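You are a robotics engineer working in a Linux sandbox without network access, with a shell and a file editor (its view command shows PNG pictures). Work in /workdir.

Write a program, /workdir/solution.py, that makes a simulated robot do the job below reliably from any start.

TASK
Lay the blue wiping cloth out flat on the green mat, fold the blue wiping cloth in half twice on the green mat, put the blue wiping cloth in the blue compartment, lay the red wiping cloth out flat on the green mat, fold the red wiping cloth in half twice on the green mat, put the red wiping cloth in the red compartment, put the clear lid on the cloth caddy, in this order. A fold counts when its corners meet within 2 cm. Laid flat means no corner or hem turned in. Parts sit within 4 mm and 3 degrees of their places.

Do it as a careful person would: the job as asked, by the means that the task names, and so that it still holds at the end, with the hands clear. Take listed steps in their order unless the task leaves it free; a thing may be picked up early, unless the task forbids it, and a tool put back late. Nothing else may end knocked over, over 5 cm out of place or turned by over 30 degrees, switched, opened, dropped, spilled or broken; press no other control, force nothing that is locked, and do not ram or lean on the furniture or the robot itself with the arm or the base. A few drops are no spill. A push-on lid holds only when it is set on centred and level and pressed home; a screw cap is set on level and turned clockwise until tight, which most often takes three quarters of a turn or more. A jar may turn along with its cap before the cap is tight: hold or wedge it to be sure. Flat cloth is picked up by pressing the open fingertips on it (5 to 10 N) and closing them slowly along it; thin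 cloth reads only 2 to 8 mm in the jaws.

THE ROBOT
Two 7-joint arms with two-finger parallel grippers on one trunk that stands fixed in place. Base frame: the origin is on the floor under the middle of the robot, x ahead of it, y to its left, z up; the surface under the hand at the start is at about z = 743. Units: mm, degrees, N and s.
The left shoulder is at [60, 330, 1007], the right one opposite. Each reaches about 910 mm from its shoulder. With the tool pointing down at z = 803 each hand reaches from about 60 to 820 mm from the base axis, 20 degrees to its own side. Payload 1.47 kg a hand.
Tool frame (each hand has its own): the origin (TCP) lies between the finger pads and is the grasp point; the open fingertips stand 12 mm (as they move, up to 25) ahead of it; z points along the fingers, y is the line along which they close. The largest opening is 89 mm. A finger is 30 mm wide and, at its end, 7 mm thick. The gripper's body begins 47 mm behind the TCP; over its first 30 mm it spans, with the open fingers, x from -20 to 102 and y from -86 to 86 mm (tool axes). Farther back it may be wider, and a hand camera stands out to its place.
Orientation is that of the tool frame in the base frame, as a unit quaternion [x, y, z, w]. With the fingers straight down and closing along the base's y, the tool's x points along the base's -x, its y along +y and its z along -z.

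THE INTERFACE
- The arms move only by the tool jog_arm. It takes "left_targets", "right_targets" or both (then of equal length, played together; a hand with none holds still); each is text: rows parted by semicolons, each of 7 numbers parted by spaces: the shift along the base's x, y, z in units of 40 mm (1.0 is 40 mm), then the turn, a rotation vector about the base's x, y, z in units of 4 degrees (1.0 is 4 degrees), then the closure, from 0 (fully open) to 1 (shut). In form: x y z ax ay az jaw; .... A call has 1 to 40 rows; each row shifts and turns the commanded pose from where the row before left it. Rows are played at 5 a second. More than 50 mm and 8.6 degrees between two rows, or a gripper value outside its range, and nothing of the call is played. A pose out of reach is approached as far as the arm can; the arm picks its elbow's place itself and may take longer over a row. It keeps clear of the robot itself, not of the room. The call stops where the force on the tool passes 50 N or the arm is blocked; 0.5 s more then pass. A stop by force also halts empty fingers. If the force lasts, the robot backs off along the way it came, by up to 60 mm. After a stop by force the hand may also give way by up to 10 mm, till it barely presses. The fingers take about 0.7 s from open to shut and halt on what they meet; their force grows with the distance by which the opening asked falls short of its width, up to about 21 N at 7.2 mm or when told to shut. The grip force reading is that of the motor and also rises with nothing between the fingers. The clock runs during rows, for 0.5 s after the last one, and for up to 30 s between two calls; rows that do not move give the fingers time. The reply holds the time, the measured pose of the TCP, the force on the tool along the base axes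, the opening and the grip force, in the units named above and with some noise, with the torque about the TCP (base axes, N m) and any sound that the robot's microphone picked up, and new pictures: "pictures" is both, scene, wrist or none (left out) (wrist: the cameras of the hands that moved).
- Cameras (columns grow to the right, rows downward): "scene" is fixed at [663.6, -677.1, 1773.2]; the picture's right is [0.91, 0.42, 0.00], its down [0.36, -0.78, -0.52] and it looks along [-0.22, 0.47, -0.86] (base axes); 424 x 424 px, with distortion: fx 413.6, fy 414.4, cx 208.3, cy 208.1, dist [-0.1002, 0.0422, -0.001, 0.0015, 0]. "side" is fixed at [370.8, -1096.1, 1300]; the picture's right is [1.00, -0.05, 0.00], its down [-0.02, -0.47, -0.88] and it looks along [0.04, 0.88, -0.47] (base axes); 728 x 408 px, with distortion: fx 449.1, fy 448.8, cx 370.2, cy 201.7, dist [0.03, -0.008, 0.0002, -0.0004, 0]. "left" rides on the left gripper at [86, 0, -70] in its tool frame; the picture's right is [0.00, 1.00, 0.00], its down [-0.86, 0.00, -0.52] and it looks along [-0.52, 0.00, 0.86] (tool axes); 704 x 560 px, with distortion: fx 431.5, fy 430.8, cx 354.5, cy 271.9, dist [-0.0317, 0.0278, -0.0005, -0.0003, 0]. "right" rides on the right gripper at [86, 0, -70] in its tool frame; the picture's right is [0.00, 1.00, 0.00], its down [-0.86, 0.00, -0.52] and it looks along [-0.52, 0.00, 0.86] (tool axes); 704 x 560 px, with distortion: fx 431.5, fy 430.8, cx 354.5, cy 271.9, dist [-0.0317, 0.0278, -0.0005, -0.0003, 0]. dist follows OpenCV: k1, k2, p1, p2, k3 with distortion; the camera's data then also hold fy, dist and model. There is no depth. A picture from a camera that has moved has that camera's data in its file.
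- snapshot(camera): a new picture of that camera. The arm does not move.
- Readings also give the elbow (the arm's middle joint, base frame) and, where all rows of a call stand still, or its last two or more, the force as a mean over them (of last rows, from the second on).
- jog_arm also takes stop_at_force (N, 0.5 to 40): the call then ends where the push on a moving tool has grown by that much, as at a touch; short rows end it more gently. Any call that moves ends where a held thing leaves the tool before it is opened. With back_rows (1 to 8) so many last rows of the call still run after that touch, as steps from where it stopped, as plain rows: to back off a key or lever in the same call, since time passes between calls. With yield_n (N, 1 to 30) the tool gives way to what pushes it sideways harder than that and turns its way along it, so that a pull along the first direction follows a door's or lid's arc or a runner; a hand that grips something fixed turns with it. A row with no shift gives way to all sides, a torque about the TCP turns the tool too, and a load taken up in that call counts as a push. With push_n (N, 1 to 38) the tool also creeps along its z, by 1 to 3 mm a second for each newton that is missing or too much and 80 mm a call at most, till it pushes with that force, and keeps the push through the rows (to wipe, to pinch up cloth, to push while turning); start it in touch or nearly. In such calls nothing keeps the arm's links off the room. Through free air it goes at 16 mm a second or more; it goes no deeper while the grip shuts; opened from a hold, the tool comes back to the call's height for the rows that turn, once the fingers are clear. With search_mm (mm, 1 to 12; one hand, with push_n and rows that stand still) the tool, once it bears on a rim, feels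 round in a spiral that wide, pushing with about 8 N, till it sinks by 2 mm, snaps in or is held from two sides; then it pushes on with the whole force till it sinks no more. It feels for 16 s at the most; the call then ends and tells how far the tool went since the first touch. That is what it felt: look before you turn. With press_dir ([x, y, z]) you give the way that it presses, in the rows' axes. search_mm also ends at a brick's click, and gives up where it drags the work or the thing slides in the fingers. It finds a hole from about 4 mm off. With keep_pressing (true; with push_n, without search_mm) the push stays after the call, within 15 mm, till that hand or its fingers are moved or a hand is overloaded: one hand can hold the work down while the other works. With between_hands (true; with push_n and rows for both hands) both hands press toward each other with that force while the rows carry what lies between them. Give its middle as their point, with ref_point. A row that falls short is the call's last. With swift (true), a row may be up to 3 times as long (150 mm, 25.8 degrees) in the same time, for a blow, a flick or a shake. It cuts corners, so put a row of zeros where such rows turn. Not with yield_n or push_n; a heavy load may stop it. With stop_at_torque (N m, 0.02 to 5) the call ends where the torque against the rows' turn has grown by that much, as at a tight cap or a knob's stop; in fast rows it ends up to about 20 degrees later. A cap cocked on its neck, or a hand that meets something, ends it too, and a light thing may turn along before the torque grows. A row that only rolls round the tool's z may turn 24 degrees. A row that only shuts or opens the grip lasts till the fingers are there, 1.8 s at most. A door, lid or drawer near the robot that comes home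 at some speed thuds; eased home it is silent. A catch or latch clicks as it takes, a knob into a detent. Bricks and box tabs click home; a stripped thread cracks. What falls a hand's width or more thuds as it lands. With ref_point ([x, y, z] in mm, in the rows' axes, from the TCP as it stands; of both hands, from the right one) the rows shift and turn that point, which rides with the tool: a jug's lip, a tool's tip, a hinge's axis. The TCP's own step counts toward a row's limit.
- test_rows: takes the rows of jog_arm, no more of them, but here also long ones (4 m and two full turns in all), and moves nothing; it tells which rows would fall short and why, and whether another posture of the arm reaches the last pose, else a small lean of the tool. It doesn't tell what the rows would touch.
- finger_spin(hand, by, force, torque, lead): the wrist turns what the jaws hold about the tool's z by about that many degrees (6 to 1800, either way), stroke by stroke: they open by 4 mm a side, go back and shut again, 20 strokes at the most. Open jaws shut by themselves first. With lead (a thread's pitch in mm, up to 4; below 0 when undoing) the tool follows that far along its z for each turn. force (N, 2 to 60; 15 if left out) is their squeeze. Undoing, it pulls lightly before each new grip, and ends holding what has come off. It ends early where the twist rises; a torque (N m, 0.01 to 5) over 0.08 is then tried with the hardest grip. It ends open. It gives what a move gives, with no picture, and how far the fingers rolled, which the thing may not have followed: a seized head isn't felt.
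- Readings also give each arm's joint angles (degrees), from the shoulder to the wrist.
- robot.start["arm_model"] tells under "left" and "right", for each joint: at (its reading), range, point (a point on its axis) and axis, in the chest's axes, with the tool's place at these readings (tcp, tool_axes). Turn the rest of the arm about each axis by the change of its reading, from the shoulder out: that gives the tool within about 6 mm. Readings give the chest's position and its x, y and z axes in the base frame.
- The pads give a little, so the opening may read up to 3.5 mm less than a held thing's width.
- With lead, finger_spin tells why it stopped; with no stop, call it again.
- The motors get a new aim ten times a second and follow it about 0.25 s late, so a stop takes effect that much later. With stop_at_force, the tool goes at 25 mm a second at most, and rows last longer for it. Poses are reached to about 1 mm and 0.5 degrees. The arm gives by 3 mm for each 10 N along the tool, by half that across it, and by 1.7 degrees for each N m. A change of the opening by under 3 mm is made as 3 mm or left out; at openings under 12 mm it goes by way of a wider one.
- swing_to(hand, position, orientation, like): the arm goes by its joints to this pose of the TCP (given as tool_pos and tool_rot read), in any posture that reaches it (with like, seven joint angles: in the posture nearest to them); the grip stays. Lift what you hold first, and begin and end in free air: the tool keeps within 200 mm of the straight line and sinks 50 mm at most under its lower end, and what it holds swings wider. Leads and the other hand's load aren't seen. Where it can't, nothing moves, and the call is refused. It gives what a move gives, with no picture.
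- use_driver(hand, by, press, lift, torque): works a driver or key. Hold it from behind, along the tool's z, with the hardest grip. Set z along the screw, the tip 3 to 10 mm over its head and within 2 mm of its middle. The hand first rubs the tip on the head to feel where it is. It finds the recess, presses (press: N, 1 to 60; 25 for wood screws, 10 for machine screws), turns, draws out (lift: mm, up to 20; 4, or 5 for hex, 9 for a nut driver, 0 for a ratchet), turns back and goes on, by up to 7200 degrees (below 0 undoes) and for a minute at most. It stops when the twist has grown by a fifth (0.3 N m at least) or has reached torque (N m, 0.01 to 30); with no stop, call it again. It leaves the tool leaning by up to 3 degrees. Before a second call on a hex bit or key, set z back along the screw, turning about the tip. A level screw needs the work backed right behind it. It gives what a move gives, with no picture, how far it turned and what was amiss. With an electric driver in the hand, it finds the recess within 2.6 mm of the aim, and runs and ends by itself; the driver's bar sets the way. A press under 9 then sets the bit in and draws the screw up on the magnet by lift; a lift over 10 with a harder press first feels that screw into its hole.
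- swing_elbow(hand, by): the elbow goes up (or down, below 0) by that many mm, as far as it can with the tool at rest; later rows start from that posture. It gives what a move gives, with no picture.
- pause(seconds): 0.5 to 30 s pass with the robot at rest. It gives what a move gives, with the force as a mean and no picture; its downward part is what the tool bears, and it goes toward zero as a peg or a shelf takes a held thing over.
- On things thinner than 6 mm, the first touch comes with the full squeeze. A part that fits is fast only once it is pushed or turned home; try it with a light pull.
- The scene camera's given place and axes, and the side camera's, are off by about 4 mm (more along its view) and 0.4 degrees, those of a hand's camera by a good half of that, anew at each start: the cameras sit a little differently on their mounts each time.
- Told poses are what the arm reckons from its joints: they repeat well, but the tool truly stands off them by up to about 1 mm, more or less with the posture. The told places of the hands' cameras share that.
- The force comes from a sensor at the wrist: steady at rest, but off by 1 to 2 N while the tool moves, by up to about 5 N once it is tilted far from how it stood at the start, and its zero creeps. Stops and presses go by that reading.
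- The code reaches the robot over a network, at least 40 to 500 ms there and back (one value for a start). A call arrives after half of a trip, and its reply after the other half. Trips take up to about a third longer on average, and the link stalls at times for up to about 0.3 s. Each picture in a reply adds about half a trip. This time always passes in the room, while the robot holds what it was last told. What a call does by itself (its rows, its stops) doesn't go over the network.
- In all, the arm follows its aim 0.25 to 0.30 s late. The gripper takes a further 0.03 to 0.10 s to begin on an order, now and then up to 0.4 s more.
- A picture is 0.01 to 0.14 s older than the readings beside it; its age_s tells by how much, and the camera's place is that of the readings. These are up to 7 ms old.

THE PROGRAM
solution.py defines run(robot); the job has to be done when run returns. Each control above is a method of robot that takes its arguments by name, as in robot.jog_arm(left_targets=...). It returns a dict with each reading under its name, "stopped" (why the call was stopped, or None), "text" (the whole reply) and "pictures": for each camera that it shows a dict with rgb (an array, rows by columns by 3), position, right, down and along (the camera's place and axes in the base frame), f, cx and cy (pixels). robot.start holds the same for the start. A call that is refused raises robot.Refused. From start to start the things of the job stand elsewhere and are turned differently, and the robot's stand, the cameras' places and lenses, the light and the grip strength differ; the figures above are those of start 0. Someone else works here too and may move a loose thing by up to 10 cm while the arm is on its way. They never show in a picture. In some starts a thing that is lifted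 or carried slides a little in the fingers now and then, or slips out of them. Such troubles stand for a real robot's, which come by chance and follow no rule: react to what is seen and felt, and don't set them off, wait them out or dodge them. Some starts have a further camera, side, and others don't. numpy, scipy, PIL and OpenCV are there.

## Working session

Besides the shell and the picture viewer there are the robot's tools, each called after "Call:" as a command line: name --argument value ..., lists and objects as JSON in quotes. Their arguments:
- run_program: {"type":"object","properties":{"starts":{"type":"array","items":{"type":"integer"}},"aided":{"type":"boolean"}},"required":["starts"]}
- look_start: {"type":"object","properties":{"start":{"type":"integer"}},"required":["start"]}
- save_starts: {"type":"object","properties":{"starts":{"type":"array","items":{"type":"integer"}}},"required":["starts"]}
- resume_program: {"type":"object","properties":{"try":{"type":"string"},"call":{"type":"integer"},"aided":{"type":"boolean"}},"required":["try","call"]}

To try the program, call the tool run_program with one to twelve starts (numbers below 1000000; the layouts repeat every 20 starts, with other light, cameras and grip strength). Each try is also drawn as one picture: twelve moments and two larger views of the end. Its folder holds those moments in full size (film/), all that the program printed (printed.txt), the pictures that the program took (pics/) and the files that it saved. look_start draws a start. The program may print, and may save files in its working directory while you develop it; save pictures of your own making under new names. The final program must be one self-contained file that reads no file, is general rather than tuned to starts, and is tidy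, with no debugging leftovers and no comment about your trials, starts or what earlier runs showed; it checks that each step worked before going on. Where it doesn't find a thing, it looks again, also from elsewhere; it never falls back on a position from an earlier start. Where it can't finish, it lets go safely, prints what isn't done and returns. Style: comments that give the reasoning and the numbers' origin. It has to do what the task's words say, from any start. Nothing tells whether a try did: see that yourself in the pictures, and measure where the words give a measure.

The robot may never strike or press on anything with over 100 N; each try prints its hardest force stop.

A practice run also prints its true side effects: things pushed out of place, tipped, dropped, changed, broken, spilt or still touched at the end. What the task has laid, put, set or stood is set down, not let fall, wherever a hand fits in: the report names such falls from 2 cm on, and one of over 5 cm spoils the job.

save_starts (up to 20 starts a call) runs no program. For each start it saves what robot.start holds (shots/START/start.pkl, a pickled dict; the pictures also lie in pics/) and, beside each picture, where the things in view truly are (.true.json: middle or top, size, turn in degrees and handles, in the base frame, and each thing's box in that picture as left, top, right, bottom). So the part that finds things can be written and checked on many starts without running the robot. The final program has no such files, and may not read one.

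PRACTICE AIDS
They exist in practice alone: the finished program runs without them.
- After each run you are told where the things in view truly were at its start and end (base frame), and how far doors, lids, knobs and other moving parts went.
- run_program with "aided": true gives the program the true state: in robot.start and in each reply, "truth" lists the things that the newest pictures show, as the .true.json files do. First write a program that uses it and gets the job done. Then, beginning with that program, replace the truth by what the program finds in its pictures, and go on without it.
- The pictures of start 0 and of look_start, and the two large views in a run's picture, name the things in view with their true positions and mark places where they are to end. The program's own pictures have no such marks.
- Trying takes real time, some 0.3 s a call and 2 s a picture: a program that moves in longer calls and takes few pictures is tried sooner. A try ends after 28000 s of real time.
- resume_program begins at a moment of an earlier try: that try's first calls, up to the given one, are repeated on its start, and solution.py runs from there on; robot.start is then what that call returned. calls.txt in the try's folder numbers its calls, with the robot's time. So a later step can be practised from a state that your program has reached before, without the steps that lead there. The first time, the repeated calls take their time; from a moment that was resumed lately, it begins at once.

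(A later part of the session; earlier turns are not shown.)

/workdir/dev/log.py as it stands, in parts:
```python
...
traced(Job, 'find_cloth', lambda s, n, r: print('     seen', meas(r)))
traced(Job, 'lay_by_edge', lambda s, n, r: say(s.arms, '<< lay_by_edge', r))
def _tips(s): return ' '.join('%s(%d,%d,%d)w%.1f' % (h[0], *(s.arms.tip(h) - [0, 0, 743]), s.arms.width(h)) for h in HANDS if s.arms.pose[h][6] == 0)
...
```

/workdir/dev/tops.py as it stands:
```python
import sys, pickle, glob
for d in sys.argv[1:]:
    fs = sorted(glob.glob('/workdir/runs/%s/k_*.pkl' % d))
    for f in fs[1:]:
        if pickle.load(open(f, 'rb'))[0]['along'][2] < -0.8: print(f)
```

View /workdir/t.png

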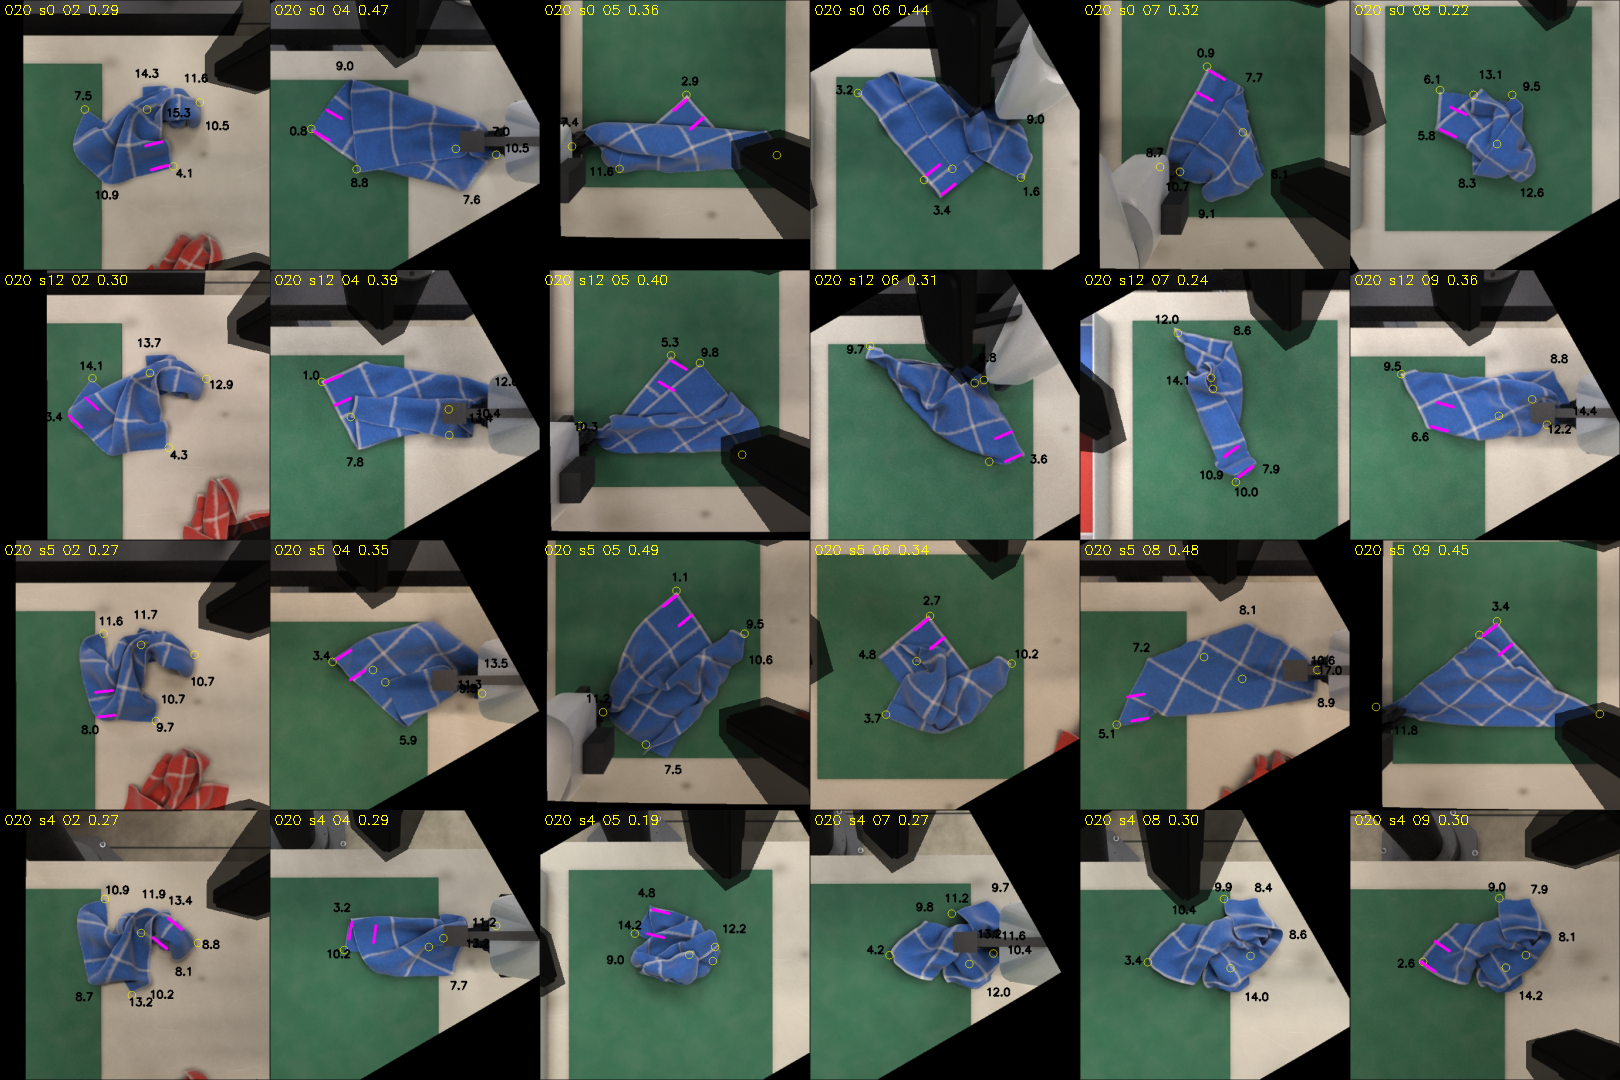

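```bash
cd /workdir; for s in 1 2 3 6 8 9 15 18; do echo -n "$s: "; grep -E "span|unfurl|Trouble:|<< lay_by_edge -?1|FLAT|R1" runs/020_start$s/log.txt | sed -E 's/ [-0-9]+,[-0-9]+,[-0-9]+//g; s/<run_path>.Trouble://; s/>> //; s/<< lay_by_edge/LAY/; s/ +[0-9]+s LAY.*/L/; s/^[0-9]+s LAY.*/L/' | cut -c1-16 | tr '\n' '|'; echo; done; R=230 python3 dev/show.py 6 270 $(for s in 2 3 6 8 9 15 18 1; do python3 dev/tops.py 020_start$s | sed -n 2,4p; done); grep -h -A0 -B12 "fell short of its way$" runs/020_*/log.txt | grep -E " pic |pinch|laid" | cut -c1-80 | tail -8
```

```text
1:   8s unfurl 0.27|span 289|span 226|L|L|L|L|L|L|    cloth = job.| the blue cloth |L|L|L|L|L|L|    cloth = job.| the blue cloth |
2:   8s unfurl 0.3|span 298|span 229|L|L|L|L|L|L|    cloth = job.| the blue cloth |L|L|L|L|L|L|    cloth = job.| the blue cloth |
3:  10s unfurl 0.3|span 308|span 197|L|L|177s unfurl 0.86|span 280|span 221|255s unfurl 0.88|span 235|span 135|  File "solution| the hands hold |327s unfurl 0.53|364s unfurl 0.35|span 241|span 202|440s unfurl 0.48|474s unfurl 0.42|span 320|span 152|span 137|  File "solution| the hands hold |
6:   8s unfurl 0.28|span 286|span 222|L|L|L|L|L|L|    cloth = job.| the blue cloth |L|L|L|L|627s unfurl 0.93|span 335|span 218|L|761s unfurl 0.91|span 330|span 220|span 181|span 316|span 194|L|    cloth = job.| the blue cloth |
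8:  10s unfurl 0.29| an arm fell sho| 19s unfurl 0.29|span 316|span 216|L|L|L|L|L|L|    cloth = job.| the blue cloth |L|L|L|L|L|L|    cloth = job.| the blue cloth |
9:  10s unfurl 0.27|span 229|span 290|span 194|L|L|214s FLAT 0.99|R1 lean=40 shall|296s unfurl 0.28|span 275|span 198|span 170|span 319|span 197|L|L|L|L|L|L|    cloth = job.| the red cloth d|
15:  13s unfurl 0.32|span 244|span 287|span 204|span 207|L|163s FLAT 0.99|R1 lean=25 shall|233s unfurl 0.25|263s unfurl 0.33|span 295|span 220|L|390s FLAT 0.97|R1 lean=40 shall|
18:  10s unfurl 0.28|span 312|span 223|L|L|L|L|L|L|    cloth = job.| the blue cloth | the right hand |418s unfurl 0.53|span 295|span 233|L|536s FLAT 1.0|R1 lean=0 shallo|
     pinch r [321, -12] y-236 w3.2 F [(3.8, 745.4)]
 52s    laid l(539,56,3)w3.2 r(540,-148,3)w3.2 344,-16,1 554,-148,1 551,-72,3 55
 56s pic 5 left 346,-23,1 553,-148,1 608,-75,24 419,93,4 0.49
     pinch l [380, -21] y130 w35.5 F [(3.8, 745.4)]
  5s pic 1 right 286,525,-2 253,416,-2 206,345,-2 368,432,2 0.29
  8s pic 2 left 286,525,-2 253,416,-2 206,345,-2 368,432,2 0.29
 10s pic 3 left 286,525,-2 253,416,-2 206,345,-2 368,432,2 0.29
     pinch l [235, 348] y133 w35.5 F None
```

View /workdir/t.png

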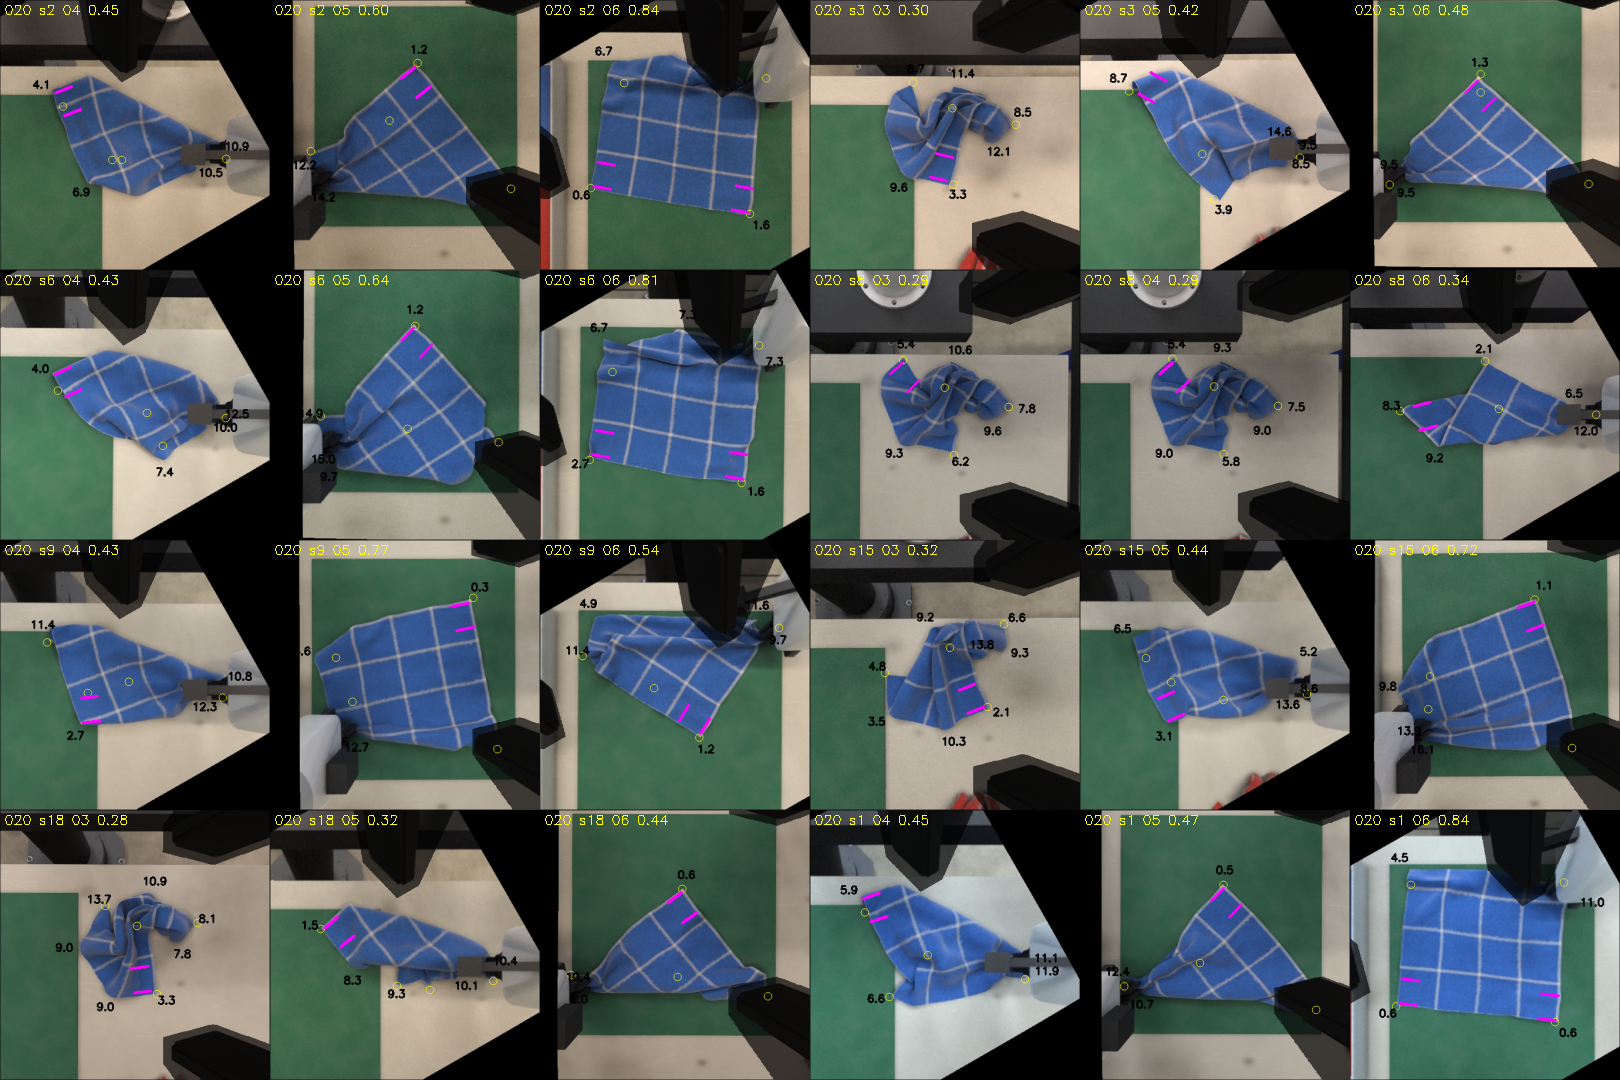

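```bash
cd /workdir; for s in 9 15 18; do echo == $s; awk '/>> fold_first/{p=1} />> unfurl|<< lay_by/{p=0} p' runs/020_start$s/log.txt | grep -E "fold_|stow|pinch|hang|laid|^R" | cut -c1-135; done; F=""; for s in 9 15 18; do for n in $(awk '/^R[123]/{print last} / pic /{last=$3}' runs/020_start$s/log.txt); do F="$F runs/020_start$s/k_$(printf %02d $n).pkl"; done; done; R=160 PLAIN=1 python3 dev/show.py 5 320 $F
```

```text
== 9
214s >> fold_first 618,135,1 346,120,1 356,-155,1 629,-140,1 0.99
     pinch l [485, 108] y91 w2.9 r [490, -124] y-269 w2.9 F [(11.1, 744.1), (3.9, 743.6)]
229s    hang l(301,113,123)w2.9 r(302,-117,126)w2.9 314,132,2 311,126,7 293,-152,9 319,-136,4 0.14
233s    laid l(499,113,6)w2.9 r(501,-116,11)w2.9 388,134,1 375,127,1 381,-149,1 389,-140,1 0.5
R1 lean=40 shallow=4 taut=-1 step=20 back=0 bias=0 [[-13, -7, 0], [8, 9, 0]] sides [138, 276, 138, 274] cut 3 dent 6 area 0.485 at [443
241s >> fold_second 387,134,1 374,127,1 380,-149,1 388,-140,1 0.51
     pinch r [442, -7] y-177 w3.2 F [(2.1, 741.9)]
253s    hang r(467,134,124)w3.2 418,180,8 406,173,25 403,119,12 420,140,4 0.11
257s    laid r(467,-77,14)w3.2 420,45,1 403,30,1 385,15,1 415,37,1 0.26
R2 lean=40 shallow=4 w=60 press=10 step=40 46 [[14, 13, 0], [-3, -2, 0], [-21, -17, 0], [9, 5, 0]] sides [155, 147, 135, 150] cut 15 de
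265s >> stow 420,46,1 403,31,1 385,16,1 415,38,1 0.28
     pinch r [462, -30] y-181 w9.1 F [(3.2, 740.3)]
280s    hang r(394,-308,135)w9.1 351,-285,94 335,-291,109 327,-292,94 352,-294,88 0.11
R3 w=80 press=14 turn=0 57 [[11, 26, -2], [-6, 24, 8], [-19, -24, -2], [13, -26, -2]] [392, -308] {'name': 'blue wiping cloth', 'centre
== 15
163s >> fold_first 626,-63,4 632,214,1 361,218,1 356,-52,1 0.99
     pinch l [496, 195] y89 w2.4 r [491, -37] y-271 w2.4 F [(7.7, 743.6), (3.8, 743.6)]
176s    hang l(229,196,124)w2.4 r(229,-38,126)w2.4 249,-62,5 238,211,3 234,213,7 243,-54,11 0.14
180s    laid l(500,196,6)w2.4 r(500,-38,8)w2.4 386,-63,1 385,213,2 379,212,3 379,-57,1 0.49
R1 lean=25 shallow=7 taut=3 step=40 back=0 bias=0 [[6, 1, -1], [-7, 6, 0]] sides [137, 282, 140, 274] cut 5 dent 6 area 0.490 at [445, 
186s >> fold_second 386,-63,1 385,213,2 379,212,3 379,-57,1 0.49
     pinch r [444, 76] y-181 w4.1 F [(2.2, 738.1)]
197s    hang r(466,222,116)w4.1 410,200,1 414,241,4 406,239,7 409,211,3 0.1
201s    laid r(467,19,11)w4.1 410,139,1 408,131,8 400,128,8 404,117,4 0.24
R2 lean=25 shallow=4 w=75 press=10 step=20 23 [[4, 11, -4], [2, 2, 3], [-5, -1, 3], [-2, -11, -1]] sides [145, 134, 139, 152] cut 12 de
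208s >> stow 410,139,1 408,130,8 401,127,8 404,117,4 0.26
     pinch r [468, 60] y-92 w12.2 F [(6.5, 743.1)]
220s    hang r(392,-210,134)w12.2 380,-146,83 370,-148,94 366,-152,94 354,-216,3 0.13
R3 w=60 press=14 turn=90 77 [[14, 22, 0], [7, 12, 3], [-5, 16, -1], [-15, -49, -1]] [393, -212] {'name': 'blue wiping cloth', 'centre':
390s >> fold_first 654,217,1 384,214,7 375,-55,1 641,-60,1 0.97
     pinch l [518, 193] y87 w2.4 r [508, -38] y-273 w2.4 F [(9.7, 743.8), (4.9, 743.7)]
402s    hang l(228,194,124)w2.4 r(230,-39,126)w2.4 256,225,4 221,213,17 219,-58,12 252,-52,4 0.16
407s    laid l(500,194,8)w2.4 r(501,-39,10)w2.4 385,228,1 397,216,10 387,-55,2 382,-52,1 0.48
R1 lean=40 shallow=7 taut=3 step=20 back=0 bias=0 [[-12, 11, -8], [-5, 3, -1]] sides [139, 265, 139, 290] cut 9 dent 9 area 0.489 at [4
414s >> fold_second 383,226,1 395,215,9 387,-55,2 382,-52,1 0.51
     pinch r [447, 79] y-183 w3.1 F [(4.9, 741.6)]
425s    hang r(467,230,122)w3.1 409,227,1 411,260,20 431,211,9 426,223,7 0.1
429s    laid r(467,18,14)w3.1 400,140,1 405,124,12 405,115,2 409,120,2 0.25
R2 lean=40 shallow=4 w=60 press=10 step=40 26 [[-5, 16, -3], [0, -2, 8], [0, -10, -2], [4, -4, -2]] sides [149, 139, 140, 160] cut 8 de
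435s >> stow 400,141,1 405,124,12 405,116,2 409,121,2 0.28
     pinch r [468, 62] y-90 w5.4 F [(3.3, 738.8)]
448s    hang r(574,-212,135)w5.4 550,-134,105 537,-159,123 568,-151,101 555,-152,102 0.12
R3 w=80 press=8 turn=90 57 [[-10, 16, -6], [-19, -3, 19], [32, -5, -6], [-4, -9, -6]] [574, -212] {'name': 'red wiping cloth', 'centre'
== 18
536s >> fold_first 408,174,1 672,121,2 613,-150,1 346,-92,1 1.0
     pinch l [532, 126] y78 w2.4 r [482, -100] y-282 w2.4 F [(2.5, 744.1), (3.2, 743.9)]
549s    hang l(301,111,128)w2.4 r(302,-117,126)w2.4 298,134,7 312,135,8 309,-140,1 299,-139,2 0.1
553s    laid l(500,112,5)w2.4 r(501,-117,4)w2.4 386,133,1 401,136,1 402,-143,1 384,-141,1 0.49
R1 lean=0 shallow=4 taut=-1 step=20 back=0 bias=0 [[15, 2, 0], [-18, 2, 0]] sides [144, 282, 134, 278] cut 7 dent 5 area 0.497 at [463,
```

View /workdir/t.png

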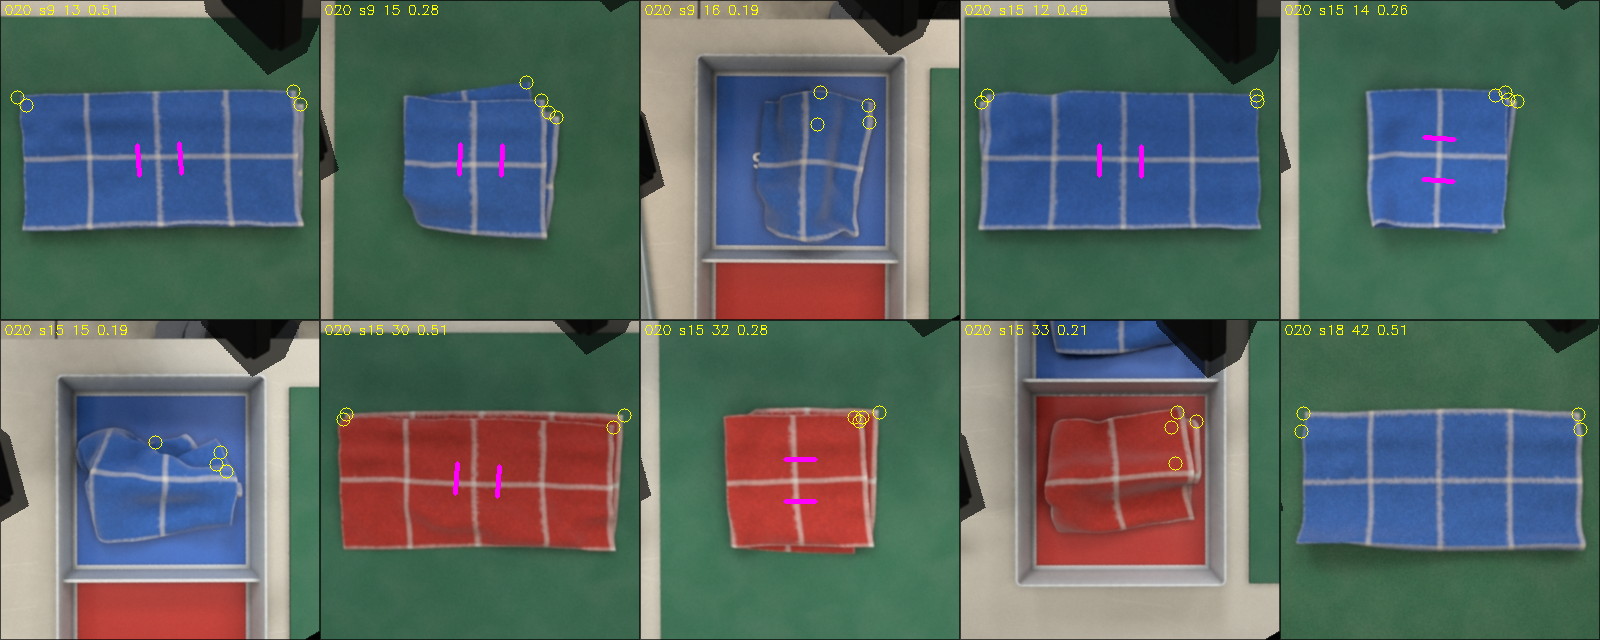

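```bash
cd /workdir
ls runs/020_start0 | head -8; grep -n -B6 "fell short of its way$" runs/020_start0/log.txt | cut -c1-110 | head -9; awk '$0 ~ / (8[89]|9[0-9])\.[0-9] s/' runs/020_start0/calls.txt | cut -c1-260 | head; head -3 runs/020_start0/calls.txt | cut -c1-200
```

```text
calls.txt
film
film.png
k_01.pkl
k_02.pkl
k_03.pkl
k_04.pkl
k_05.pkl
27- 88s    laid l(542,114,6)w1.6 r(543,-43,3)w5.3 542,-61,1 372,18,1 550,-27,18 484,81,1 0.31
28- 91s pic 7 left 542,-61,1 371,19,1 550,-27,18 483,80,1 0.32
29-     pinch l [404, 25] y241 w41.2 F [(1.5, 744.6)]
30-    ~~~~~~~~~^^^^^^^^^^^^^^^^^^^^^^^^^^^^^^^^^^
31-  File "solution.py", line 218, in move
32-    raise Trouble(reply["stopped"] or "an arm fell short of its way")
33:<run_path>.Trouble: an arm fell short of its way
--
80-258s    laid l(543,131,4)w3.9 r(543,-60,4)w3.9 528,134,2 564,-72,2 336,-87,4 394,137,1 0.73
40 89.2 s jog_arm
41 90.8 s jog_arm
42 90.8 s snapshot
43 95.2 s jog_arm
44 98.1 s jog_arm
1 2.5 s jog_arm
2 4.1 s jog_arm
3 4.2 s snapshot
```

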